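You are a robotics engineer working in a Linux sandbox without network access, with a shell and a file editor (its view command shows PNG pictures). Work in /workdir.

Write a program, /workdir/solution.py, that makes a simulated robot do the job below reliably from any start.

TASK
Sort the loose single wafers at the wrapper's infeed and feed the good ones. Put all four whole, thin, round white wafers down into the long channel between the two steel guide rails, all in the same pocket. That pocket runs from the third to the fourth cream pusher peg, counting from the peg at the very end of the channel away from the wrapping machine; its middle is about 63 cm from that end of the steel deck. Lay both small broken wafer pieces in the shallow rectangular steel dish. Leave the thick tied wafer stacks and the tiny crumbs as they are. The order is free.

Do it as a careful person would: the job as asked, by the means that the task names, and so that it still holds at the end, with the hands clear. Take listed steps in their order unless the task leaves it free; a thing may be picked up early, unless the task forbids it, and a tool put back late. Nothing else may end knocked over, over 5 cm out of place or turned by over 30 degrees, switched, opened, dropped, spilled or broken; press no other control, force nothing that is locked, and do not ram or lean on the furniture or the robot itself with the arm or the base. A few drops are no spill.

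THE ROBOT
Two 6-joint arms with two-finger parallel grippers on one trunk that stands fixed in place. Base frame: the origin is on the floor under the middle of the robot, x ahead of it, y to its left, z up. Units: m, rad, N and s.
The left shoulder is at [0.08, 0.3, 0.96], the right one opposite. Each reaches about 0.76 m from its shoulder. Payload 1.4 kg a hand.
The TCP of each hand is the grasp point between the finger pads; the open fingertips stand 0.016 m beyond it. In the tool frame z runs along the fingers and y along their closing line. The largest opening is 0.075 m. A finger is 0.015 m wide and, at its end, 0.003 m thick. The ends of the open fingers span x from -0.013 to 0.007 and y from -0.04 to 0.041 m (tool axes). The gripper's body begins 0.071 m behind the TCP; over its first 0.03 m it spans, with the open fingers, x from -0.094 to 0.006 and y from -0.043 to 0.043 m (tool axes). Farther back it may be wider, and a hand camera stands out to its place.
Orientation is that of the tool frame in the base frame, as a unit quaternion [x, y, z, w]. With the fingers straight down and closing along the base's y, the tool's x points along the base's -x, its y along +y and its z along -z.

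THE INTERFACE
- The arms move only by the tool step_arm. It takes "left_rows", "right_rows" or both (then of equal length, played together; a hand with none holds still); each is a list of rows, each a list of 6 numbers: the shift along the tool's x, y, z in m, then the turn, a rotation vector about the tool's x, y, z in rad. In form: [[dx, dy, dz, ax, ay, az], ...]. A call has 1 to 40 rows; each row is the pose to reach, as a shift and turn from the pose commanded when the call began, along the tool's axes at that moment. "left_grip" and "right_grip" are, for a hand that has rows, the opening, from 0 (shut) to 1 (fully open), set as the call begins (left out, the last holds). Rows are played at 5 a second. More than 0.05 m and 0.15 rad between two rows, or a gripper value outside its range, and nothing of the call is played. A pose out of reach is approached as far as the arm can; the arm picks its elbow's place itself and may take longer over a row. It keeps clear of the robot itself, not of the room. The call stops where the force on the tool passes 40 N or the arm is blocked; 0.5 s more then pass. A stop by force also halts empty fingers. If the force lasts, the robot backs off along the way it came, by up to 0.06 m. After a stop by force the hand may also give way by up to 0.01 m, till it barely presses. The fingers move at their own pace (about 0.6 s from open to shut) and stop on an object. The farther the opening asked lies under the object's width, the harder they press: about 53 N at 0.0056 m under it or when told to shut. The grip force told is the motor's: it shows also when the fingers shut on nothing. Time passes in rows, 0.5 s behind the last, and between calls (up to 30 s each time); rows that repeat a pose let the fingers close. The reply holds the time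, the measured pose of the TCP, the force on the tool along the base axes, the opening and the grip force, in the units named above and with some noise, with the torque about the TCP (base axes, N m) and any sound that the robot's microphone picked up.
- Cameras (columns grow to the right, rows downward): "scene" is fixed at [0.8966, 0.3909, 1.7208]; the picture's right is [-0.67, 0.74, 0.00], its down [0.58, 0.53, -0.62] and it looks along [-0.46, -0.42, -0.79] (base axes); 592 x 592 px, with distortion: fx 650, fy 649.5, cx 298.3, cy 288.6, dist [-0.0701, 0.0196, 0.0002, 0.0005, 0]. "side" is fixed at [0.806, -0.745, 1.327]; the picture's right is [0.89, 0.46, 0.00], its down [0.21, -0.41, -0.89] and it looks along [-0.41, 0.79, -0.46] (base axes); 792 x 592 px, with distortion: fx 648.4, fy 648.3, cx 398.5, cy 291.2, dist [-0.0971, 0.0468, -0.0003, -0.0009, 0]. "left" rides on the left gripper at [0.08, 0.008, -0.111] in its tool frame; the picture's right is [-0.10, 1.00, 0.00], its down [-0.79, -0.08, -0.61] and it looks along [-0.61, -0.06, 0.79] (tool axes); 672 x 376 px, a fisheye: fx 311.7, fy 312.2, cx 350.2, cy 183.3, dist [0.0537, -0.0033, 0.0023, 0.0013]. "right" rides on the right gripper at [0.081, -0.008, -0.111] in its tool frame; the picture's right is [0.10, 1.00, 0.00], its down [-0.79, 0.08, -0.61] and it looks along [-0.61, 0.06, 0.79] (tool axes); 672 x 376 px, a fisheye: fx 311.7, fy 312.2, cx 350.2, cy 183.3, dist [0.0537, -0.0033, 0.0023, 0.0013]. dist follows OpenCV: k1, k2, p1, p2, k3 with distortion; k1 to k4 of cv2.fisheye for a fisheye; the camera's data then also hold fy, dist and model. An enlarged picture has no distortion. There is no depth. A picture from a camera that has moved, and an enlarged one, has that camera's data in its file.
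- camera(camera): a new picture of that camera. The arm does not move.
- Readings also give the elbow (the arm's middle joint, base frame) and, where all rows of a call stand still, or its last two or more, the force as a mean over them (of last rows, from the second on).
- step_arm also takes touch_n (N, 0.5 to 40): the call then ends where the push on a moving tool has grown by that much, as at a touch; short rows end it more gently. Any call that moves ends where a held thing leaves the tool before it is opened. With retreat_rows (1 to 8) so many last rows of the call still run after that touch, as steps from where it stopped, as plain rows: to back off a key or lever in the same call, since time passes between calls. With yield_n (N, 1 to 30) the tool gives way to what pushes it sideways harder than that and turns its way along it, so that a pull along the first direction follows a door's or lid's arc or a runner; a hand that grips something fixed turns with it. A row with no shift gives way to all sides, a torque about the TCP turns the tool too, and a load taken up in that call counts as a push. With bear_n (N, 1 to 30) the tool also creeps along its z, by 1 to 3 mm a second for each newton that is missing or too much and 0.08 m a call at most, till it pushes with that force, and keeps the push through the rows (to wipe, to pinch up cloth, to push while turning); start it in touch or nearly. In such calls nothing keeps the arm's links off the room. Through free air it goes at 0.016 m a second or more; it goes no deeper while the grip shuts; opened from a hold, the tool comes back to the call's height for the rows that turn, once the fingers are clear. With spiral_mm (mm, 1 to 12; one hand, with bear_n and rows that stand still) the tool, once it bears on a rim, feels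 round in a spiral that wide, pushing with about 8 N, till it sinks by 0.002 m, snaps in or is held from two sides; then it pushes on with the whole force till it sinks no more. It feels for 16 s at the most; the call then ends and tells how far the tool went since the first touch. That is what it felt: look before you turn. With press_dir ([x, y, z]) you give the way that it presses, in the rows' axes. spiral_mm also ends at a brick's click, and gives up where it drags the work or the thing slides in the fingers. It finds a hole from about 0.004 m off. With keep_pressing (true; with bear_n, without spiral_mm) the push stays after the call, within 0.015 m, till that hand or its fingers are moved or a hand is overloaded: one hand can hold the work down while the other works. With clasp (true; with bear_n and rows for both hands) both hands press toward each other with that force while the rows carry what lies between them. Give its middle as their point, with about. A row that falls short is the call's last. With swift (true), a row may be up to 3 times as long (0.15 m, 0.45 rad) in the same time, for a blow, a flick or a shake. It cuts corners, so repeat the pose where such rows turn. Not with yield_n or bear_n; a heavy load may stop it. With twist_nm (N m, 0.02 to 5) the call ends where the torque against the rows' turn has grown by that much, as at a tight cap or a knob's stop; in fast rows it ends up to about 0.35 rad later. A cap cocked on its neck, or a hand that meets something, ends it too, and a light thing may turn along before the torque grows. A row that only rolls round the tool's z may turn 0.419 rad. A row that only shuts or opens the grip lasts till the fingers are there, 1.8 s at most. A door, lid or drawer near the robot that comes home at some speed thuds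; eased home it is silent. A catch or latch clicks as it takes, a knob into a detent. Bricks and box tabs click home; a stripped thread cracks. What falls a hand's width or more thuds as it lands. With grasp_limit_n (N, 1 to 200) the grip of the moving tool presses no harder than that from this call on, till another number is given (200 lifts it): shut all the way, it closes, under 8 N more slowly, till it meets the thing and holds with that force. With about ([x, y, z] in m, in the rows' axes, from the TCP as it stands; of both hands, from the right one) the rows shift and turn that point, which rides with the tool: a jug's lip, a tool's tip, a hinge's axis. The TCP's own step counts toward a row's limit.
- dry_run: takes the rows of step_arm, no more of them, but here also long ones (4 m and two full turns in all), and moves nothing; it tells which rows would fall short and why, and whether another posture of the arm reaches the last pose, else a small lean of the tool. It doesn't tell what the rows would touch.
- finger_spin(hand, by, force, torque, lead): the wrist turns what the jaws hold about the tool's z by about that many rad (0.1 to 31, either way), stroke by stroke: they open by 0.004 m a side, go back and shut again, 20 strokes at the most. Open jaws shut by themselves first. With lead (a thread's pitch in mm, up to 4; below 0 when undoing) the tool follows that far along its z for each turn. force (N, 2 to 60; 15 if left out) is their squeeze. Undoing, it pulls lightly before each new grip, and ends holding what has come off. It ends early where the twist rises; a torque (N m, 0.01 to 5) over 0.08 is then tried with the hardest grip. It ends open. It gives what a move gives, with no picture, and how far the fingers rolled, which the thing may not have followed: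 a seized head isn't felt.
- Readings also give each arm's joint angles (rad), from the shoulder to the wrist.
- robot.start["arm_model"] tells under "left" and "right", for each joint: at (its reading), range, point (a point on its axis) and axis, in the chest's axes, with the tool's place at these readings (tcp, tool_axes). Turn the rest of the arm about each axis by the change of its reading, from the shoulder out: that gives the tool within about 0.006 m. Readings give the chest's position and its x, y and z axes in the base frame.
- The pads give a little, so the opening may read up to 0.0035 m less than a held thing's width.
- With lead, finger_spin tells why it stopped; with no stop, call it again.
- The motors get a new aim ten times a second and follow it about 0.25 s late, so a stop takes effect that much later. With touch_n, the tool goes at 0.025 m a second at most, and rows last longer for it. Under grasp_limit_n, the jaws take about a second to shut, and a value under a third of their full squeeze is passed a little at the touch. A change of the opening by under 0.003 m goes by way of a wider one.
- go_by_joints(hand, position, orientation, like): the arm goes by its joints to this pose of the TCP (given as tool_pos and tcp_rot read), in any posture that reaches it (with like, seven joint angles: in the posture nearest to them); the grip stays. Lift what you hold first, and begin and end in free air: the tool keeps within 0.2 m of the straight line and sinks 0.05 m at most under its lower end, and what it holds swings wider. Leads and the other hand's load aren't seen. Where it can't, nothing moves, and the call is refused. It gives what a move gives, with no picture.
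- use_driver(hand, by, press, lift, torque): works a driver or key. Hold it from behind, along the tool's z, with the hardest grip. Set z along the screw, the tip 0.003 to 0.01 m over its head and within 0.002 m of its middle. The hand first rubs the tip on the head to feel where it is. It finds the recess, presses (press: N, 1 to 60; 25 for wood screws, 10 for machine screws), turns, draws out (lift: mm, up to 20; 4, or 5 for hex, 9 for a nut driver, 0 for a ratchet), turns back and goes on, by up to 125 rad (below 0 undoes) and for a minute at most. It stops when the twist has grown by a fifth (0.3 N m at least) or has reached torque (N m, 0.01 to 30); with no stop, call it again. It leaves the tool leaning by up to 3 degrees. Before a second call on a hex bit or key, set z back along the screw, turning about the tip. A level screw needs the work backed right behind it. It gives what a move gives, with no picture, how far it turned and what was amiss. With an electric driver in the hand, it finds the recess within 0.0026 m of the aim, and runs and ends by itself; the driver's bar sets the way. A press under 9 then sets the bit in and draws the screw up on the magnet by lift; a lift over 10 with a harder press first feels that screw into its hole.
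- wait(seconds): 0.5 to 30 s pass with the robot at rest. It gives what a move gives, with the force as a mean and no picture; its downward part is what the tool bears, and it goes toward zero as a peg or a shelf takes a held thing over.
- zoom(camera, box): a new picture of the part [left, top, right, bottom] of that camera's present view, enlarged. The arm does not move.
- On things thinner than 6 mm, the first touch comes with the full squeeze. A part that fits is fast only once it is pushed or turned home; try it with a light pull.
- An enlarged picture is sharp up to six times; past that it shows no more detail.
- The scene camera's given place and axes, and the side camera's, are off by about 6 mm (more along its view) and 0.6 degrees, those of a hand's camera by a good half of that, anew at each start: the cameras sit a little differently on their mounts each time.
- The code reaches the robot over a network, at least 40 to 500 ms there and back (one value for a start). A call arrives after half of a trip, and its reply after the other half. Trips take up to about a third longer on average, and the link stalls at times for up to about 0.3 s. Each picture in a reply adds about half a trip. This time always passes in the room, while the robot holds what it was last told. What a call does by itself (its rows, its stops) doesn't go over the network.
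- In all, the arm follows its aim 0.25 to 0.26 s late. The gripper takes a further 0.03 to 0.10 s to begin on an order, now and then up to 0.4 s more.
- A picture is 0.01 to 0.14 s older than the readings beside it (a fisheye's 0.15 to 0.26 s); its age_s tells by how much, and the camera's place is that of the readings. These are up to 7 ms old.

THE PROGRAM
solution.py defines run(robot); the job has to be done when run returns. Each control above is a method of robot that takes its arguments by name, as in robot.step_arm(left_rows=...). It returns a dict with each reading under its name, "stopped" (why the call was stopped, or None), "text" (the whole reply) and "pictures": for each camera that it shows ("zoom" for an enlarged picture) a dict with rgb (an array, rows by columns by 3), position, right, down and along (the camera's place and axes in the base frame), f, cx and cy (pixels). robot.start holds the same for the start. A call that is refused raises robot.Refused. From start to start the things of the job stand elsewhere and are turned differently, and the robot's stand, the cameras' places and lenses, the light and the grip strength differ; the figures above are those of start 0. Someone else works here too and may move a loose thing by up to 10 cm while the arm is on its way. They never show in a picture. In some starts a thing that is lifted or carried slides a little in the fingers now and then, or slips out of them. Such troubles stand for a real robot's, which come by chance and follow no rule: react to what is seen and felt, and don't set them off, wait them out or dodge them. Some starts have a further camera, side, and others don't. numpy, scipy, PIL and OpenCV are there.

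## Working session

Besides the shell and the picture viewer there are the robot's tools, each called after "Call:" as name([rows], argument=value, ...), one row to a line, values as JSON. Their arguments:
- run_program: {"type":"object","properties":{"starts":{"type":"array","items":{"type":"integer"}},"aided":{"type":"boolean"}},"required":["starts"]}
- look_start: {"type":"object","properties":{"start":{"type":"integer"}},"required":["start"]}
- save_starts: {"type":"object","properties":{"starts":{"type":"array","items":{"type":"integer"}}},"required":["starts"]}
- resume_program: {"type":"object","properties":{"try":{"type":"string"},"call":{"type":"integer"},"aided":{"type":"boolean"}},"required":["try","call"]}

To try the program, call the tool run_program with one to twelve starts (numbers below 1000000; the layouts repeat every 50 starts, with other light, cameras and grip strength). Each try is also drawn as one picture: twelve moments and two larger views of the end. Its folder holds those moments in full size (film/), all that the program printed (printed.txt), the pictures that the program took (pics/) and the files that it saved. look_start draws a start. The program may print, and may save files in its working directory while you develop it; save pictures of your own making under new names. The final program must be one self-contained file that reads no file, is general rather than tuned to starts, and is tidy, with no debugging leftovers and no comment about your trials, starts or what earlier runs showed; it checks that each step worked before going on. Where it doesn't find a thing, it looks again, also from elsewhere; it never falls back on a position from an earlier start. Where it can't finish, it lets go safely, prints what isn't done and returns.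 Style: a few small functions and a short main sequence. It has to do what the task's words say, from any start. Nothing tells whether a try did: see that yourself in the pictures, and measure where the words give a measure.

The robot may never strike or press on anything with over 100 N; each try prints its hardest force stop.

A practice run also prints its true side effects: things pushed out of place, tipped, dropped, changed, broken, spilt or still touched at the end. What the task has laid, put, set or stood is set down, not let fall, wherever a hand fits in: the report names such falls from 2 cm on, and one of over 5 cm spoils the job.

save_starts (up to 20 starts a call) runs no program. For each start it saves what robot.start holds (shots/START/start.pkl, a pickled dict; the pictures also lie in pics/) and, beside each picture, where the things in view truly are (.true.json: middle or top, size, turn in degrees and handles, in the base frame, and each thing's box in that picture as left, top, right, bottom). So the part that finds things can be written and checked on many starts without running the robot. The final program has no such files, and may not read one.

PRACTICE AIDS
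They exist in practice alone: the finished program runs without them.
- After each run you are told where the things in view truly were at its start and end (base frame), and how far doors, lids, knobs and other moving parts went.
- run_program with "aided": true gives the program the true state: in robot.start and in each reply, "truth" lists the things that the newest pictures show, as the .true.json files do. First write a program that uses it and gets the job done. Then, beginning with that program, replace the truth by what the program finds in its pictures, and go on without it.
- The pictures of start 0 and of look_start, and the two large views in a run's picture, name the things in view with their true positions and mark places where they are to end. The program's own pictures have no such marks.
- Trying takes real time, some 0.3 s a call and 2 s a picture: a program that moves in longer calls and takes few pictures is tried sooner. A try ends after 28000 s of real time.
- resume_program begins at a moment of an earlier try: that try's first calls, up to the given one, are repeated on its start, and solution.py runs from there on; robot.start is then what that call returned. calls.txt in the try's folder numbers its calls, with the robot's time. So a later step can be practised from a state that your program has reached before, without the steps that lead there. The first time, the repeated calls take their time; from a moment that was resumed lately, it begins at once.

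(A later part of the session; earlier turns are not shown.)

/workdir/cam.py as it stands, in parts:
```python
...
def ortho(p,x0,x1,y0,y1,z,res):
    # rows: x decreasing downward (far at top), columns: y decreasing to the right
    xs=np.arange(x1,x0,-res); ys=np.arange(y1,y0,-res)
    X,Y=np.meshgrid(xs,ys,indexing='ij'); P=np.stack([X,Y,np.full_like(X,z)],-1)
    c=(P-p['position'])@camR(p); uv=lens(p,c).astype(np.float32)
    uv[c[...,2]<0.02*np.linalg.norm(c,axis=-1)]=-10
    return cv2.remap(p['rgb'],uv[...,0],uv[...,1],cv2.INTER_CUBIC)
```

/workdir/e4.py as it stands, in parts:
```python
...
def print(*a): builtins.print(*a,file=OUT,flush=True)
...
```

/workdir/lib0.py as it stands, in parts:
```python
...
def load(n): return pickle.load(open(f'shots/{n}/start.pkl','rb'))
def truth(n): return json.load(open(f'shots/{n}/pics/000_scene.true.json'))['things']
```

View /workdir/my/m.png

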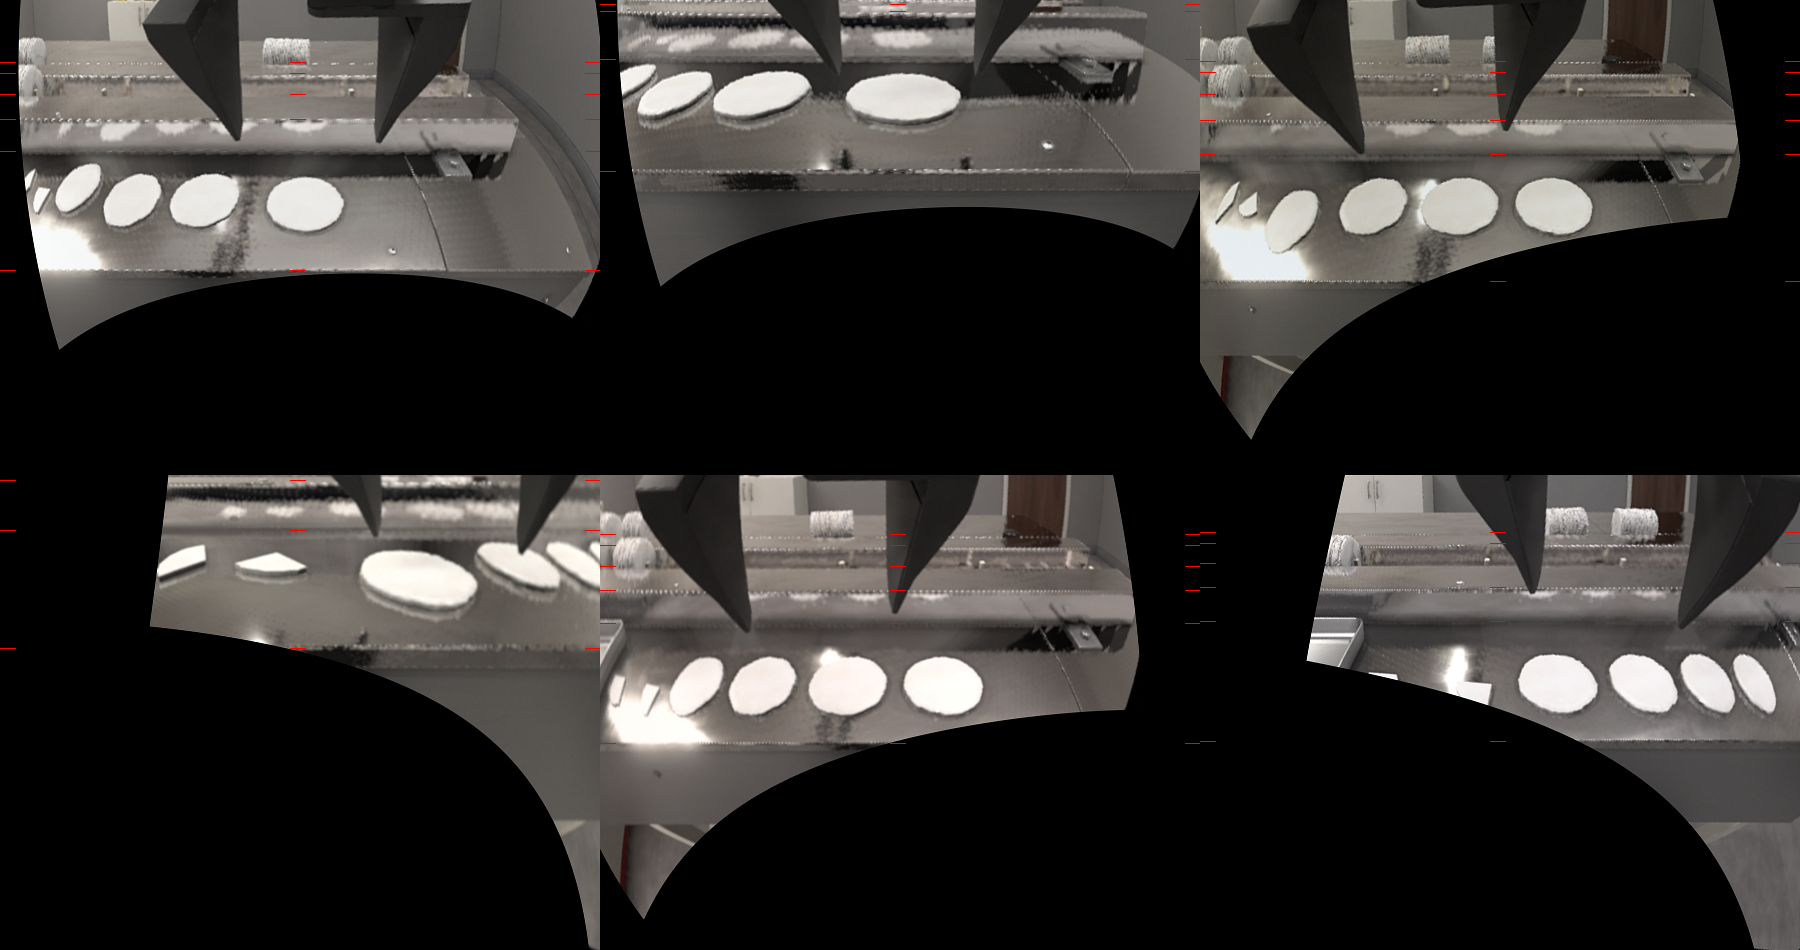

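```bash
cd /workdir; ls; cat base.py; cat cam.py
```

```text
base.py
cam.py
e1.py
e2.py
e3.py
e4.py
e5.py
fitcam.py
kin.py
lib0.py
mont.py
my
pics
runs
shots
solution.py
start0
t1.py
t2.py
t3.py
t4.py
import numpy as np, time, pickle, cv2
from scipy.spatial.transform import Rotation as Ro
DOWN=np.diag([-1.,1,-1])
D=np.radians
def rot(yaw,tilt,roll=0):
    return Ro.from_euler('ZXY',[yaw,roll,-tilt]).as_matrix()@DOWN
def angles(R):
    a=Ro.from_matrix(R@DOWN).as_euler('ZXY',degrees=True); return np.array([a[0],-a[2],a[1]]).round(1)
TIP=np.array([0.0,0,0.016])
LOG=[]
class Arm:
    def __init__(s,robot,hand):
        s.robot,s.hand=robot,hand; s.take(robot.start); s.cp,s.cR=s.p.copy(),s.R.copy(); s.sy=.3 if hand=='left' else -.3
    def take(s,r):
        h=s.hand; s.r=r; s.p=np.array(r[h+'_tool_pos']); s.R=Ro.from_quat(r[h+'_tcp_rot']).as_matrix(); s.q=np.array(r[h+'_joint angles']); s.w=r[h+'_gripper_width']; s.F=r[h+'_wrist_force']
    def az(s,p): return np.arctan2(p[1]-s.sy,p[0]-.06)
    def jump(s,tip,R):
        p=np.asarray(tip)-R@TIP
        s.take(s.robot.go_by_joints(hand=s.hand,position=list(map(float,p)),orientation=list(map(float,Ro.from_matrix(R).as_quat())))); s.cp,s.cR=p,R
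    def move(s,tip,R=None,step=0.03,grip=None,hold=0,**kw):
        R=s.cR if R is None else R
        p=np.asarray(tip)-R@TIP
        d=s.cR.T@(p-s.cp); a=Ro.from_matrix(s.cR.T@R).as_rotvec()
        n=int(min(40-hold,max(1,np.ceil(np.linalg.norm(d)/step),np.ceil(np.linalg.norm(a)/0.12))))
        rows=[list(map(float,np.r_[d,a]*min(1,(i+1)/n))) for i in range(n+hold)]
        kw[s.hand+'_rows']=rows
        if grip is not None: kw[s.hand+'_grip']=float(grip)
        r=s.robot.step_arm(**kw); s.take(r); s.cp,s.cR=p,R
        if r['stopped']: print('STOP',r['stopped']); s.cp,s.cR=s.p.copy(),s.R.copy()
        return r
    @property
    def tip(s): return s.p+s.R@TIP
    @property
    def ctip(s): return s.cp+s.cR@TIP
    def say(s,tag=''):
        print(tag,s.hand,'cmd',s.ctip.round(4),angles(s.cR),'tip',s.tip.round(4),angles(s.R),'w',s.w,'gf',s.r[s.hand+'_grip_force'],'F',s.F,'q',s.q, [l for l in s.r['text'].split('\n') if 'sound' in l or 'hear' in l or 'short' in l])
    def look(s,tag='',cam=None,box=None):
        r=s.robot.camera(camera=cam or s.hand) if box is None else s.robot.zoom(camera=cam or s.hand,box=[float(b) for b in box])
        p=list(r['pictures'].values())[0]
        LOG.append(dict(tag=tag,hand=s.hand,cam=cam or s.hand,pic=p,p=s.p,R=s.R,q=s.q,w=s.w,truth=r.get('truth'),cp=s.cp,cR=s.cR)); return p,r.get('truth')
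def dump(robot):
    pickle.dump(dict(log=LOG,start=robot.start),open('log.pkl','wb'))
def things(T,name): return sorted([t for t in T if t['name']==name],key=lambda t:t.get('centre',t.get('top'))[1])
import numpy as np, json, cv2
from PIL import Image
def loadpic(path):
    p=json.load(open(path.replace('.png','.json'))); p['rgb']=np.array(Image.open(path).convert('RGB')); return p
def camR(p):
    R=np.array([p['right'],p['down'],p['along']],float).T
    u,_,v=np.linalg.svd(R); return u@v
def lens(p,c):
    c=np.asarray(c,float); x,y,z=c[...,0],c[...,1],c[...,2]
    m=p.get('model'); f=p['f']; fy=p.get('fy',f)
    if m=='fisheye':
        r=np.hypot(x,y)+1e-12; t=np.arctan2(r,z); k=p['dist']; t2=t*t
        s=t*(1+t2*(k[0]+t2*(k[1]+t2*(k[2]+t2*k[3]))))/r
        a,b=x*s,y*s
    else:
        a,b=x/z,y/z
        if m=='radial':
            k1,k2,p1,p2,k3=p['dist']; r2=a*a+b*b; s=1+r2*(k1+r2*(k2+r2*k3))
            a,b=a*s+2*p1*a*b+p2*(r2+2*a*a), b*s+p1*(r2+2*b*b)+2*p2*a*b
    return np.stack([f*a+p['cx'],fy*b+p['cy']],-1)
def project(p,X): return lens(p,(np.asarray(X,float)-p['position'])@camR(p))
def unlens(p,uv):
    uv=np.asarray(uv,float); f=p['f']; fy=p.get('fy',f); m=p.get('model')
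    a=(uv[...,0]-p['cx'])/f; b=(uv[...,1]-p['cy'])/fy
    if m=='fisheye':
        d=np.hypot(a,b)+1e-12; t=d.copy(); k=p['dist']
        for _ in range(20):
            t2=t*t; t=d/(1+t2*(k[0]+t2*(k[1]+t2*(k[2]+t2*k[3]))))
        return np.stack([a/d*np.sin(t),b/d*np.sin(t),np.cos(t)],-1)
    x,y=a.copy(),b.copy()
    if m=='radial':
        k1,k2,p1,p2,k3=p['dist']
        for _ in range(20):
            r2=x*x+y*y; s=1+r2*(k1+r2*(k2+r2*k3))
            x,y=(a-2*p1*x*y-p2*(r2+2*x*x))/s,(b-p1*(r2+2*y*y)-2*p2*x*y)/s
    v=np.stack([x,y,np.ones_like(x)],-1); return v/np.linalg.norm(v,axis=-1,keepdims=True)
def rays(p,uv): return unlens(p,uv)@camR(p).T
def onplane(p,uv,z):
    d=rays(p,uv); o=np.asarray(p['position']); return o+d*((z-o[2])/d[...,2])[...,None]
def ortho(p,x0,x1,y0,y1,z,res):
    # rows: x decreasing downward (far at top), columns: y decreasing to the right
    xs=np.arange(x1,x0,-res); ys=np.arange(y1,y0,-res)
    X,Y=np.meshgrid(xs,ys,indexing='ij'); P=np.stack([X,Y,np.full_like(X,z)],-1)
    c=(P-p['position'])@camR(p); uv=lens(p,c).astype(np.float32)
    uv[c[...,2]<0.02*np.linalg.norm(c,axis=-1)]=-10
    return cv2.remap(p['rgb'],uv[...,0],uv[...,1],cv2.INTER_CUBIC)
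```

```bash
cd /workdir; cat fitcam.py; cat e4.py; cat kin.py; cat lib0.py; cat mont.py
```

```text
from cam import *
import pickle
from scipy.spatial.transform import Rotation as Ro
from scipy.optimize import least_squares
from scipy.ndimage import map_coordinates, gaussian_filter
def posed(p,x,pivot):
    r=Ro.from_rotvec(x[3:]).as_matrix(); q=dict(p)
    q['position']=pivot+r@(p['position']-pivot)+x[:3]
    for k in ('right','down','along'): q[k]=r@p[k]
    return q
def fit(e,T):
    p=e['pic']; g=gaussian_filter(p['rgb'].astype(float).mean(2),0.7); H,Wd=g.shape
    C=[np.array(t['centre'])+[0,0,0.002] for t in T if t['name']=='single sago wafer']
    a=np.linspace(0,2*np.pi,48,endpoint=False); n=np.stack([np.cos(a),np.sin(a),0*a],1)
    P=np.concatenate([c+0.0365*n for c in C]); N=np.concatenate([n for c in C])
    piv=e['p']
    def samp(uv): return map_coordinates(g,[uv[...,1],uv[...,0]],order=1,mode='nearest')
    ui=project(p,P-0.004*N); uo=project(p,P+0.004*N)
    best=(-1,)
    for du in range(-40,41,2):
        for dv in range(-40,41,2):
            s=np.clip(samp(ui+[du,dv])-samp(uo+[du,dv]),-30,80).mean()
            if s>best[0]: best=(s,du,dv)
    tgt=project(p,P)+best[1:]
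    ok=(tgt[:,0]>3)&(tgt[:,0]<Wd-3)&(tgt[:,1]>3)&(tgt[:,1]<H-3)
    x=least_squares(lambda x:np.r_[(project(posed(p,x,piv),P)-tgt)[ok].ravel(),x[:3]*3000,x[3:]*300],np.zeros(6)).x
    for rng in (12,8,5,3,3):
        q=posed(p,x,piv); u=project(q,P); t=project(q,P+0.001*np.cross([0,0,1],N))-u; t/=np.linalg.norm(t,axis=1)[:,None]
        nn=np.stack([t[:,1],-t[:,0]],1); nn*=np.sign(((project(q,P+0.001*N)-u)*nn).sum(1))[:,None]
        s=np.arange(-rng,rng+.01,.25); v=samp(u[:,None]+s[None,:,None]*nn[:,None]); d=-np.gradient(v,axis=1)*4
        k=d.argmax(1); tgt=u+s[k][:,None]*nn
        ok=(tgt[:,0]>3)&(tgt[:,0]<Wd-3)&(tgt[:,1]>3)&(tgt[:,1]<H-3)&(d.max(1)>8)
        f=lambda x:np.r_[((project(posed(p,x,piv),P)-tgt)*nn).sum(1)[ok],x[:3]*100,x[3:]*20]
        r=least_squares(f,x,loss='soft_l1',f_scale=0.7); x=r.x
    return x,np.median(np.abs(r.fun)),ok.sum(),posed(p,x,piv),P
if __name__=='__main__':
  import sys
  for d in sys.argv[1:]:
    L=pickle.load(open(d+'/log.pkl','rb')); print(d); ims=[]
    for e in L['log']:
        T=e['truth']
        if len([t for t in T if t['name']=='single sago wafer'])<2: print('few'); continue
        x,res,n,q,P=fit(e,T)
        print(e['hand'][0],e['p'].round(3),'dTCP mm',(x[:3]*1000).round(1),'rot deg',np.degrees(x[3:]).round(1),'tool',np.degrees(e['R'].T@x[3:]).round(1),'res %.2f'%res,n)
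        im=e['pic']['rgb'].copy()
        for u in project(q,P): cv2.circle(im,(int(round(u[0])),int(round(u[1]))),1,(255,0,0))
        ims.append(im)
  Image.fromarray(np.vstack([np.hstack(ims[i:i+2]) for i in range(0,8,2)])).save('my/m.png')
OUT=open('out.txt','w')
import builtins
def print(*a): builtins.print(*a,file=OUT,flush=True)
TIP[:]=[0.012,0.0025,0.0155]
def box_at(p,X,half):
    u,v=project(p,X); return [u-half,v-half*.75,u+half,v+half*.75]
class C: 
    R=np.eye(3); t=np.zeros(3)
def calib(a):
    a.robot.wait(seconds=0.5) if 0 else None
    p,T=a.look(); x,res,n,q,P=fit(LOG[-1],T)
    r=Ro.from_rotvec(x[3:]).as_matrix(); tipt=a.p+x[:3]+r@a.R@TIP
    C.R=a.R.T@r@a.R; C.t=tipt-a.tip
    Rt=a.R@C.R
    print('  true tip',tipt.round(4),angles(Rt),'fingers z',(tipt-Rt[:,1]*.0375)[2].round(4),(tipt+Rt[:,1]*.0375)[2].round(4),'res %.2f'%res,[ (t['centre'],t['tilt']) for t in things(T,'single sago wafer')][:1])
    return T
def servo(a,tip,R,n=3,axes=(1,1,1),**kw):
    tip=np.array(tip)-C.t; R=R@C.R.T
    for i in range(n):
        e=(tip-a.tip)*axes; er=Ro.from_matrix(R@a.R.T).as_rotvec()
        if np.linalg.norm(e)<0.0007 and np.linalg.norm(er)<0.005: break
        a.move(a.ctip+e,Ro.from_rotvec(er).as_matrix()@a.cR,hold=1,**kw)
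    a.say('servo')

def pick(a,w,tilt):
    R=rot(a.az(w)*0.5,D(tilt)); f=rot(a.az(w)*.5,0)@[-1,0,0]
    a.move(w-0.03*f+[0,0,0.06],R,hold=2,grip=1)
    T=calib(a); w=min([np.array(t['centre']) for t in things(T,'single sago wafer')],key=lambda c:np.linalg.norm(c-w))
    servo(a,w-0.022*f+[0,0,0.015],R); T=calib(a); w=min([np.array(t['centre']) for t in things(T,'single sago wafer')],key=lambda c:np.linalg.norm(c-w))
    servo(a,w-0.022*f+[0,0,0.004],R)
    a.move(a.ctip+[0,0,-0.004],hold=1); a.say('down'); calib(a)
    for i in range(4):
        d=(w-a.tip-C.t)@f
        if d<0.002: break
        a.move(a.ctip+f*d,step=0.004,hold=1); a.say('fwd')
    calib(a)
    a.move(a.ctip,grip=0,hold=6,grasp_limit_n=15); a.say('shut')
def run(robot):
    a=Arm(robot,'right'); S=robot.start['pictures']['side']
    w=np.array(things(robot.start['truth'],'single sago wafer')[0]['centre'])
    a.move(a.tip+[0,0,0.1])
    pick(a,w,30)
    a.move(a.ctip+[0,0,0.09],step=0.01); a.say('lift')
    pk=np.array([0.75,-0.115,0.88])
    R=rot(D(5),D(62))@C.R.T
    a.move(pk+[-0.17,0,0.085],rot(D(5),D(50))@C.R.T,step=0.02)
    a.move(pk+[0,0,0.085]-C.t,R,step=0.02,hold=1); a.say('over')
    def tell():
        p,T=a.look(cam='side',box=box_at(S,pk+[-0.06,0,0.04],120)); print([t for t in things(T,'single sago wafer') if t['centre'][0]>0.7])
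    tell(); a.look()
    for z in (0.05,0.035,0.02,0.005,-0.01):
        a.move(pk+[0,0,z]-C.t,R,step=0.005,hold=1); a.say('down'); tell()
    a.look(); a.look(cam='scene')
    a.move(a.ctip,grip=1,hold=4); a.say('open'); tell()
    a.move(a.ctip+[-0.03,0,0.08],step=0.01); a.say('up'); tell()
    dump(robot)
import numpy as np
from scipy.spatial.transform import Rotation as Ro
from scipy.optimize import least_squares
def fk(m,q,chest=(0,0,0.96)):
    R=np.eye(3); t=np.zeros(3)
    for a,p,d in zip(m['axis'],m['point'],np.asarray(q)-m['at']):
        a=np.array(a,float)
        if not a.any(): continue
        r=Ro.from_rotvec(a/np.linalg.norm(a)*d).as_matrix(); p=np.array(p)
        t=t+R@(p-r@p); R=R@r
    return R@m['tcp']+t+chest, R@np.array(m['tool_axes']).T
DOWN=np.diag([-1.,1,-1])
def rot(yaw,tilt,roll=0):
    return Ro.from_euler('ZYX',[yaw,-tilt,roll]).as_matrix()@DOWN
def ik(m,p,R,q0=None):
    idx=[0,1,3,4,5,6]; lo=np.array(m['range'])[idx,0]; hi=np.array(m['range'])[idx,1]
    q0=np.array(m['at'] if q0 is None else q0)
    def full(x):
        q=np.zeros(7); q[idx]=x; return q
    def f(x):
        pp,RR=fk(m,full(x)); return np.r_[pp-p,0.2*Ro.from_matrix(RR@R.T).as_rotvec()]
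    r=least_squares(f,np.clip(q0[idx],lo+1e-3,hi-1e-3),bounds=(lo,hi)); return full(r.x),np.linalg.norm(r.fun)
import pickle, json, glob, numpy as np
def load(n): return pickle.load(open(f'shots/{n}/start.pkl','rb'))
def truth(n): return json.load(open(f'shots/{n}/pics/000_scene.true.json'))['things']
import sys
from PIL import Image, ImageDraw
def mont(files,out,cols=2,w=None):
    ims=[Image.open(f).convert('RGB') for f in files]
    if w: ims=[i.resize((w,int(i.height*w/i.width)),Image.LANCZOS) for i in ims]
    W=max(i.width for i in ims); H=max(i.height for i in ims)
    im=Image.new('RGB',(W*cols,H*((len(ims)+cols-1)//cols)))
    d=ImageDraw.Draw(im)
    for k,i in enumerate(ims):
        im.paste(i,(W*(k%cols),H*(k//cols))); d.text((W*(k%cols)+3,H*(k//cols)+3),files[k].split('/')[-1],fill=(255,255,0))
    im.save(out)
if __name__=='__main__':
    mont(sys.argv[4:],sys.argv[1],int(sys.argv[2]),int(sys.argv[3]) or None)
```

View /workdir/start0/pics/000_scene.png

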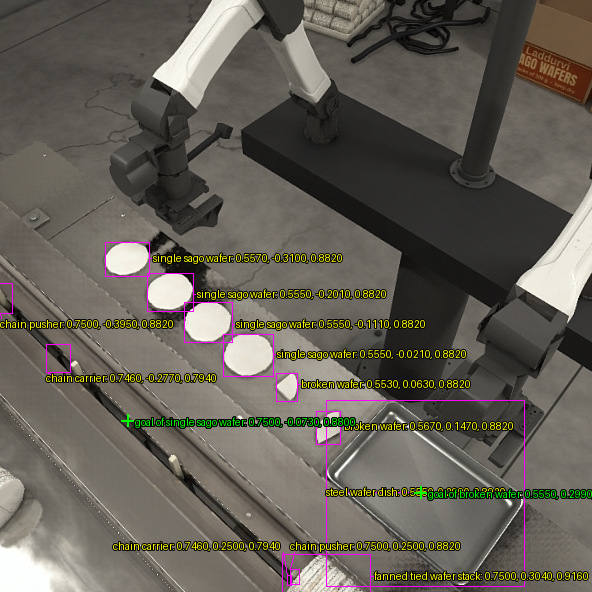

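```bash
cd /workdir; python3 -c "
from lib0 import *
s=load(3)
import json
print(json.dumps(s['arm_model']))
print(s.keys())
for t in truth(3): print(t)
print({k:v for k,v in s['pictures']['scene'].items() if k!='rgb'})
print({k:v for k,v in s['pictures']['right'].items() if k!='rgb'})
"; ls runs; ls runs/010_start0 runs/010_start0/pics
```

```text
{"left": {"at": [-0.00436, 0.13928, 0.0, 2.06647, 0.94265, 1.57533, -0.00559], "range": [[-2.58309, 3.01942], [-1.53589, 2.05949], [0.0, 0.0], [0.03491, 3.05433], [-1.53589, 1.53589], [0.03491, 3.10669], [-2.05949, 2.05949]], "point": [[0.06, 0.3, -0.0409], [0.08, 0.3001, 0.0], [0.08, 0.3001, 0.0], [0.1167, 0.3002, 0.2614], [0.3495, 0.3013, 0.1644], [0.3885, 0.3015, 0.0901], [0.3487, 0.3014, 0.0551]], "axis": [[0.0, 0.0, -1.0], [-0.0044, 1.0, 0.0], [0.0, 0.0, 0.0], [-0.0044, 1.0, 0.0], [-0.0044, 1.0, 0.0], [1.0, 0.0044, -0.0068], [0.0069, -0.0046, 1.0]], "slides": [false, false, false, false, false, false, false], "tcp": [0.3039, 0.3021, -0.0756], "tool_axes": [[-1.0, 0.0012, 0.0069], [0.0012, 1.0, 0.0045], [-0.0069, 0.0046, -1.0]]}, "right": {"at": [-0.00419, 0.1391, 0.0, 2.0656, 0.93532, 1.56591, -0.00401], "range": [[-2.58309, 3.01942], [-1.53589, 2.05949], [0.0, 0.0], [0.03491, 3.05433], [-1.53589, 1.53589], [0.03491, 3.10669], [-2.05949, 2.05949]], "point": [[0.06, -0.3, -0.0409], [0.08, -0.3001, 0.0], [0.08, -0.3001, 0.0], [0.1166, -0.3002, 0.2615], [0.3495, -0.3012, 0.1647], [0.3891, -0.3014, 0.0908], [0.3497, -0.3011, 0.0554]], "axis": [[0.0, 0.0, 1.0], [0.0042, 1.0, 0.0], [0.0, 0.0, 0.0], [0.0042, 1.0, 0.0], [0.0042, 1.0, 0.0], [-1.0, 0.0042, -0.0016], [0.0016, 0.0049, -1.0]], "slides": [false, false, false, false, false, false, false], "tcp": [0.3059, -0.3004, -0.0757], "tool_axes": [[-1.0, 0.0001, -0.0016], [0.0001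, 1.0, 0.0049], [0.0016, 0.0049, -1.0]]}}
dict_keys(['stopped', 'text', 'clock', 'left_tool_pos', 'left_tcp_rot', 'left_wrist_force', 'left_moment', 'left_gripper_width', 'left_grip_force', 'left_joint angles', 'left_elbow', 'right_tool_pos', 'right_tcp_rot', 'right_wrist_force', 'right_moment', 'right_gripper_width', 'right_grip_force', 'right_joint angles', 'right_elbow', 'chest position', 'chest axes', 'pictures', 'arm_model'])
{'name': 'broken wafer', 'centre': [0.445, 0.062, 0.882], 'size': [0.033, 0.036, 0.004], 'yaw': -41.0, 'tilt': 0, 'foot_top_z': [0.88, 0.884], 'box': [290, 367, 315, 382]}
{'name': 'wafer dish', 'top': [0.455, 0.294, 0.883], 'size': [0.2, 0.13], 'yaw': 90.0}
{'name': 'broken wafer', 'centre': [0.461, 0.141, 0.882], 'size': [0.046, 0.037, 0.004], 'yaw': -35.0, 'tilt': 0, 'foot_top_z': [0.88, 0.884], 'box': [326, 388, 362, 404]}
{'name': 'single sago wafer', 'centre': [0.455, -0.026, 0.882], 'size': [0.074, 0.074, 0.004], 'yaw': 90.0, 'tilt': 0, 'foot_top_z': [0.88, 0.884], 'box': [232, 350, 275, 382]}
{'name': 'tail feed pocket', 'top': [0.65, -0.073, 0.88], 'size': [0.196, 0.078], 'yaw': 90.0}
{'name': 'single sago wafer', 'centre': [0.455, -0.116, 0.882], 'size': [0.074, 0.074, 0.004], 'yaw': 90.0, 'tilt': 0, 'foot_top_z': [0.88, 0.884], 'box': [186, 337, 229, 368]}
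{'name': 'single sago wafer', 'centre': [0.455, -0.206, 0.882], 'size': [0.074, 0.074, 0.004], 'yaw': 90.0, 'tilt': 0, 'foot_top_z': [0.88, 0.884], 'box': [143, 324, 185, 353]}
{'name': 'single sago wafer', 'centre': [0.446, -0.322, 0.882], 'size': [0.074, 0.074, 0.004], 'yaw': -35.0, 'tilt': 0, 'foot_top_z': [0.88, 0.884], 'box': [95, 306, 134, 333]}
{'name': 'steel wafer dish', 'centre': [0.455, 0.294, 0.892], 'size': [0.22, 0.15, 0.025], 'yaw': 90.0, 'tilt': 0, 'foot_top_z': [0.88, 0.905], 'box': [360, 363, 520, 472]}
{'name': 'medium tied wafer stack', 'centre': [0.45, 0.6, 0.917], 'size': [0.083, 0.074, 0.074], 'yaw': 90.0, 'tilt': 0, 'foot_top_z': [0.88, 0.954]}
{'name': 'fanned tied wafer stack', 'centre': [0.65, 0.304, 0.916], 'size': [0.09, 0.074, 0.074], 'yaw': 90.0, 'tilt': 2, 'foot_top_z': [0.878, 0.954], 'box': [378, 479, 463, 558]}
{'name': 'chain pusher', 'centre': [0.65, 0.25, 0.882], 'moves': 'slides', 'axis': [0.0, 0.0, 1.0], 'now': -0.0, 'shut_open': [-0.104, 0.004], 'box': [372, 501, 382, 527]}
{'name': 'chain carrier', 'centre': [0.646, -0.277, 0.794], 'moves': 'slides', 'axis': [0.0, 1.0, 0.0], 'now': 0.0, 'shut_open': [-0.363, 1.749]}
{'name': 'chain pusher', 'centre': [0.65, -0.395, 0.882], 'moves': 'slides', 'axis': [0.0, 0.0, 1.0], 'now': -0.0, 'shut_open': [-0.104, 0.004], 'box': [-4, 363, 13, 388]}
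{'name': 'chain pusher', 'centre': [0.65, -0.18, 0.882], 'moves': 'slides', 'axis': [0.0, 0.0, 1.0], 'now': -0.0, 'shut_open': [-0.104, 0.004], 'box': [100, 403, 115, 428]}
{'name': 'chain carrier', 'centre': [0.646, -0.18, 0.794], 'moves': 'slides', 'axis': [0.0, 1.0, 0.0], 'now': 0.0, 'shut_open': [-0.46, 1.653]}
{'position': array([1.0581, 0.3051, 1.5538]), 'right': array([-0.3909,  0.9204,  0.    ]), 'down': array([ 0.5571,  0.2366, -0.796 ]), 'along': array([-0.7327, -0.3112, -0.6053]), 'f': 563.0, 'cx': 298.3, 'cy': 288.6, 'fy': 562.6, 'dist': array([-0.0701,  0.0196,  0.0002,  0.0005,  0.    ]), 'model': 'radial', 'age_s': 0.027}
{'position': array([ 0.2258, -0.3093,  0.9951]), 'right': array([-0.0978,  0.9952,  0.0027]), 'down': array([0.7857, 0.0756, 0.614 ]), 'along': array([ 0.6108,  0.0622, -0.7893]), 'f': 311.7, 'cx': 350.2, 'cy': 183.3, 'fy': 312.2, 'dist': array([ 0.0537, -0.0033,  0.0023,  0.0013]), 'model': 'fisheye', 'age_s': 0.207}
002_start1
004_start0
005_start0
006_start0
006_start1
006_start5
006_start8
007_start0
008_start0
009_start0
010_start0
011_start0
012_start0
runs/010_start0:
calls.txt
film
film.png
log.pkl
out.txt
pics
printed.txt
solution.py

runs/010_start0/pics:
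000_left.json
000_left.png
000_right.json
000_right.png
000_scene.json
000_scene.png
000_side.json
000_side.png
003_right.json
003_right.png
008_right.json
008_right.png
014_right.json
014_right.png
018_right.json
018_right.png
025_zoom.json
025_zoom.png
026_right.json
026_right.png
028_zoom.json
028_zoom.png
031_zoom.json
031_zoom.png
033_zoom.json
033_zoom.png
035_zoom.json
035_zoom.png
038_zoom.json
038_zoom.png
039_right.json
039_right.png
040_scene.json
040_scene.png
042_zoom.json
042_zoom.png
044_zoom.json
044_zoom.png
```

Call:
save_starts(starts=[50,51,52,53,54,55,56,57,58,59,60,61,62,63,64,65,66,67,68,69])

```text
shots/50: start.pkl, pics/000_scene.true.json, pics/000_right.true.json, pics/000_left.true.json, pics/000_side.true.json
shots/51: start.pkl, pics/000_scene.true.json, pics/000_right.true.json, pics/000_left.true.json, pics/000_side.true.json
shots/52: start.pkl, pics/000_scene.true.json, pics/000_right.true.json, pics/000_left.true.json, pics/000_side.true.json
shots/53: start.pkl, pics/000_scene.true.json, pics/000_right.true.json, pics/000_left.true.json, pics/000_side.true.json
shots/54: start.pkl, pics/000_scene.true.json, pics/000_right.true.json, pics/000_left.true.json, pics/000_side.true.json
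shots/55: start.pkl, pics/000_scene.true.json, pics/000_right.true.json, pics/000_left.true.json, pics/000_side.true.json
shots/56: start.pkl, pics/000_scene.true.json, pics/000_right.true.json, pics/000_left.true.json, pics/000_side.true.json
shots/57: start.pkl, pics/000_scene.true.json, pics/000_right.true.json, pics/000_left.true.json, pics/000_side.true.json
shots/58: start.pkl, pics/000_scene.true.json, pics/000_right.true.json, pics/000_left.true.json, pics/000_side.true.json
shots/59: start.pkl, pics/000_scene.true.json, pics/000_right.true.json, pics/000_left.true.json, pics/000_side.true.json
shots/60: start.pkl, pics/000_scene.true.json, pics/000_right.true.json, pics/000_left.true.json, pics/000_side.true.json
shots/61: start.pkl, pics/000_scene.true.json, pics/000_right.true.json, pics/000_left.true.json, pics/000_side.true.json
shots/62: start.pkl, pics/000_scene.true.json, pics/000_right.true.json, pics/000_left.true.json, pics/000_side.true.json
shots/63: start.pkl, pics/000_scene.true.json, pics/000_right.true.json, pics/000_left.true.json, pics/000_side.true.json
shots/64: start.pkl, pics/000_scene.true.json, pics/000_right.true.json, pics/000_left.true.json, pics/000_side.true.json
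shots/65: start.pkl, pics/000_scene.true.json, pics/000_right.true.json, pics/000_left.true.json, pics/000_side.true.json
shots/66: start.pkl, pics/000_scene.true.json, pics/000_right.true.json, pics/000_left.true.json, pics/000_side.true.json
shots/67: start.pkl, pics/000_scene.true.json, pics/000_right.true.json, pics/000_left.true.json, pics/000_side.true.json
shots/68: start.pkl, pics/000_scene.true.json, pics/000_right.true.json, pics/000_left.true.json, pics/000_side.true.json
shots/69: start.pkl, pics/000_scene.true.json, pics/000_right.true.json, pics/000_left.true.json, pics/000_side.true.json
```

Call:
save_starts(starts=[70,71,72,73,74,75,76,77,78,79,100,101,102,103,104,105,106,107,108,109])

```text
shots/70: start.pkl, pics/000_scene.true.json, pics/000_right.true.json, pics/000_left.true.json, pics/000_side.true.json
shots/71: start.pkl, pics/000_scene.true.json, pics/000_right.true.json, pics/000_left.true.json, pics/000_side.true.json
shots/72: start.pkl, pics/000_scene.true.json, pics/000_right.true.json, pics/000_left.true.json, pics/000_side.true.json
shots/73: start.pkl, pics/000_scene.true.json, pics/000_right.true.json, pics/000_left.true.json, pics/000_side.true.json
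shots/74: start.pkl, pics/000_scene.true.json, pics/000_right.true.json, pics/000_left.true.json, pics/000_side.true.json
shots/75: start.pkl, pics/000_scene.true.json, pics/000_right.true.json, pics/000_left.true.json, pics/000_side.true.json
shots/76: start.pkl, pics/000_scene.true.json, pics/000_right.true.json, pics/000_left.true.json, pics/000_side.true.json
shots/77: start.pkl, pics/000_scene.true.json, pics/000_right.true.json, pics/000_left.true.json, pics/000_side.true.json
shots/78: start.pkl, pics/000_scene.true.json, pics/000_right.true.json, pics/000_left.true.json, pics/000_side.true.json
shots/79: start.pkl, pics/000_scene.true.json, pics/000_right.true.json, pics/000_left.true.json, pics/000_side.true.json
shots/100: start.pkl, pics/000_scene.true.json, pics/000_right.true.json, pics/000_left.true.json, pics/000_side.true.json
shots/101: start.pkl, pics/000_scene.true.json, pics/000_right.true.json, pics/000_left.true.json, pics/000_side.true.json
shots/102: start.pkl, pics/000_scene.true.json, pics/000_right.true.json, pics/000_left.true.json, pics/000_side.true.json
shots/103: start.pkl, pics/000_scene.true.json, pics/000_right.true.json, pics/000_left.true.json, pics/000_side.true.json
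shots/104: start.pkl, pics/000_scene.true.json, pics/000_right.true.json, pics/000_left.true.json, pics/000_side.true.json
shots/105: start.pkl, pics/000_scene.true.json, pics/000_right.true.json, pics/000_left.true.json, pics/000_side.true.json
shots/106: start.pkl, pics/000_scene.true.json, pics/000_right.true.json, pics/000_left.true.json, pics/000_side.true.json
shots/107: start.pkl, pics/000_scene.true.json, pics/000_right.true.json, pics/000_left.true.json, pics/000_side.true.json
shots/108: start.pkl, pics/000_scene.true.json, pics/000_right.true.json, pics/000_left.true.json, pics/000_side.true.json
shots/109: start.pkl, pics/000_scene.true.json, pics/000_right.true.json, pics/000_left.true.json, pics/000_side.true.json
```

```bash
cd /workdir; cat > t5.py <<'E'
from lib0 import *; from cam import *
import os,sys
ns=sorted(int(d) for d in os.listdir('shots'))
ims=[]
for n in ns:
    s=load(n); T=truth(n); p=s['pictures']['scene']
    pk=[t for t in T if t['name']=='tail feed pocket'][0]['top']
    if n>=50: print(n,pk,np.round(p['position'],2),p['f'],'side' in s['pictures'],end=' | ')
    im=ortho(p,pk[0]-0.3,pk[0]+0.12,pk[1]-0.45,pk[1]+0.55,0.884,0.002)
    cv2.putText(im,str(n),(3,14),0,0.5,(255,0,0),1); ims.append(im[:210,:500])
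for k in range(0,len(ims),24):
    g=ims[k:k+24]; g+= [g[0]*0]*(24-len(g))
    Image.fromarray(np.vstack([np.hstack(g[i:i+3]) for i in range(0,24,3)])).save(f'my/o{k//24}.png')
E
python3 t5.py
```

```text
50 [0.75, -0.073, 0.88] [0.91 0.59 1.56] 642.8 True | 51 [0.65, -0.073, 0.88] [0.51 0.78 1.46] 573.5 True | 52 [0.65, -0.123, 0.88] [0.16 0.43 1.67] 500.5 True | 53 [0.65, -0.073, 0.88] [0.59 0.69 1.54] 559.0 True | 54 [0.75, -0.073, 0.88] [ 0.88 -0.52  1.59] 662.0 True | 55 [0.75, 0.027, 0.88] [ 1.21 -0.02  1.59] 591.0 True | 56 [0.75, -0.073, 0.88] [1.16 0.43 1.48] 587.1 True | 57 [0.65, -0.073, 0.88] [0.77 0.75 1.5 ] 620.1 True | 58 [0.65, -0.023, 0.88] [1.06 0.49 1.61] 541.0 True | 59 [0.75, -0.073, 0.88] [1.09 0.53 1.44] 615.3 True | 60 [0.75, 0.027, 0.88] [1.05 0.89 1.84] 744.4 True | 61 [0.75, 0.027, 0.88] [0.81 0.62 1.7 ] 560.9 True | 62 [0.75, -0.073, 0.88] [ 0.84 -0.48  1.67] 608.3 True | 63 [0.65, -0.123, 0.88] [0.96 0.16 1.74] 511.4 True | 64 [0.65, -0.073, 0.88] [0.47 0.56 1.7 ] 517.7 True | 65 [0.75, -0.073, 0.88] [0.88 0.47 1.69] 613.3 True | 66 [0.65, 0.027, 0.88] [ 0.72 -0.54  1.59] 673.6 True | 67 [0.65, -0.073, 0.88] [0.58 0.67 1.56] 554.1 True | 68 [0.75, 0.027, 0.88] [0.6  0.85 1.5 ] 568.4 True | 69 [0.65, -0.073, 0.88] [0.95 0.33 1.66] 571.7 True | 70 [0.65, -0.073, 0.88] [ 0.94 -0.53  1.45] 716.5 True | 71 [0.65, 0.027, 0.88] [0.78 0.93 1.87] 744.4 True | 72 [0.65, -0.073, 0.88] [1.02 0.41 1.5 ] 599.8 True | 73 [0.75, 0.027, 0.88] [ 1.19 -0.2   1.54] 589.0 True | 74 [0.65, -0.023, 0.88] [ 0.91 -0.34  1.66] 694.9 True | 75 [0.65, -0.073, 0.88] [1.02 0.5  1.97] 744.4 True | 76 [0.75, -0.073, 0.88] [1.23 0.05 1.52] 551.2 True | 77 [0.65, -0.073, 0.88] [0.64 0.61 1.61] 562.7 True | 78 [0.75, 0.027, 0.88] [0.78 0.74 1.57] 589.5 True | 79 [0.65, -0.123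, 0.88] [0.58 0.49 1.68] 552.3 True | 100 [0.75, -0.073, 0.88] [ 0.94 -0.57  1.52] 645.2 True | 101 [0.65, -0.073, 0.88] [0.97 0.17 1.71] 540.2 True | 102 [0.65, -0.123, 0.88] [ 0.9  -0.63  1.46] 717.4 True | 103 [0.65, -0.073, 0.88] [0.57 0.66 1.58] 545.6 True | 104 [0.75, -0.073, 0.88] [0.72 0.79 1.96] 744.4 True | 105 [0.75, 0.027, 0.88] [1.5  0.55 1.64] 744.4 True | 106 [0.75, -0.073, 0.88] [0.8  0.59 1.64] 577.6 True | 107 [0.65, -0.073, 0.88] [ 0.7  -0.65  1.51] 611.5 True | 108 [0.65, -0.023, 0.88] [1.01 0.31 1.73] 516.6 True | 109 [0.75, -0.073, 0.88] [1.07 0.33 1.63] 585.0 True | 
```

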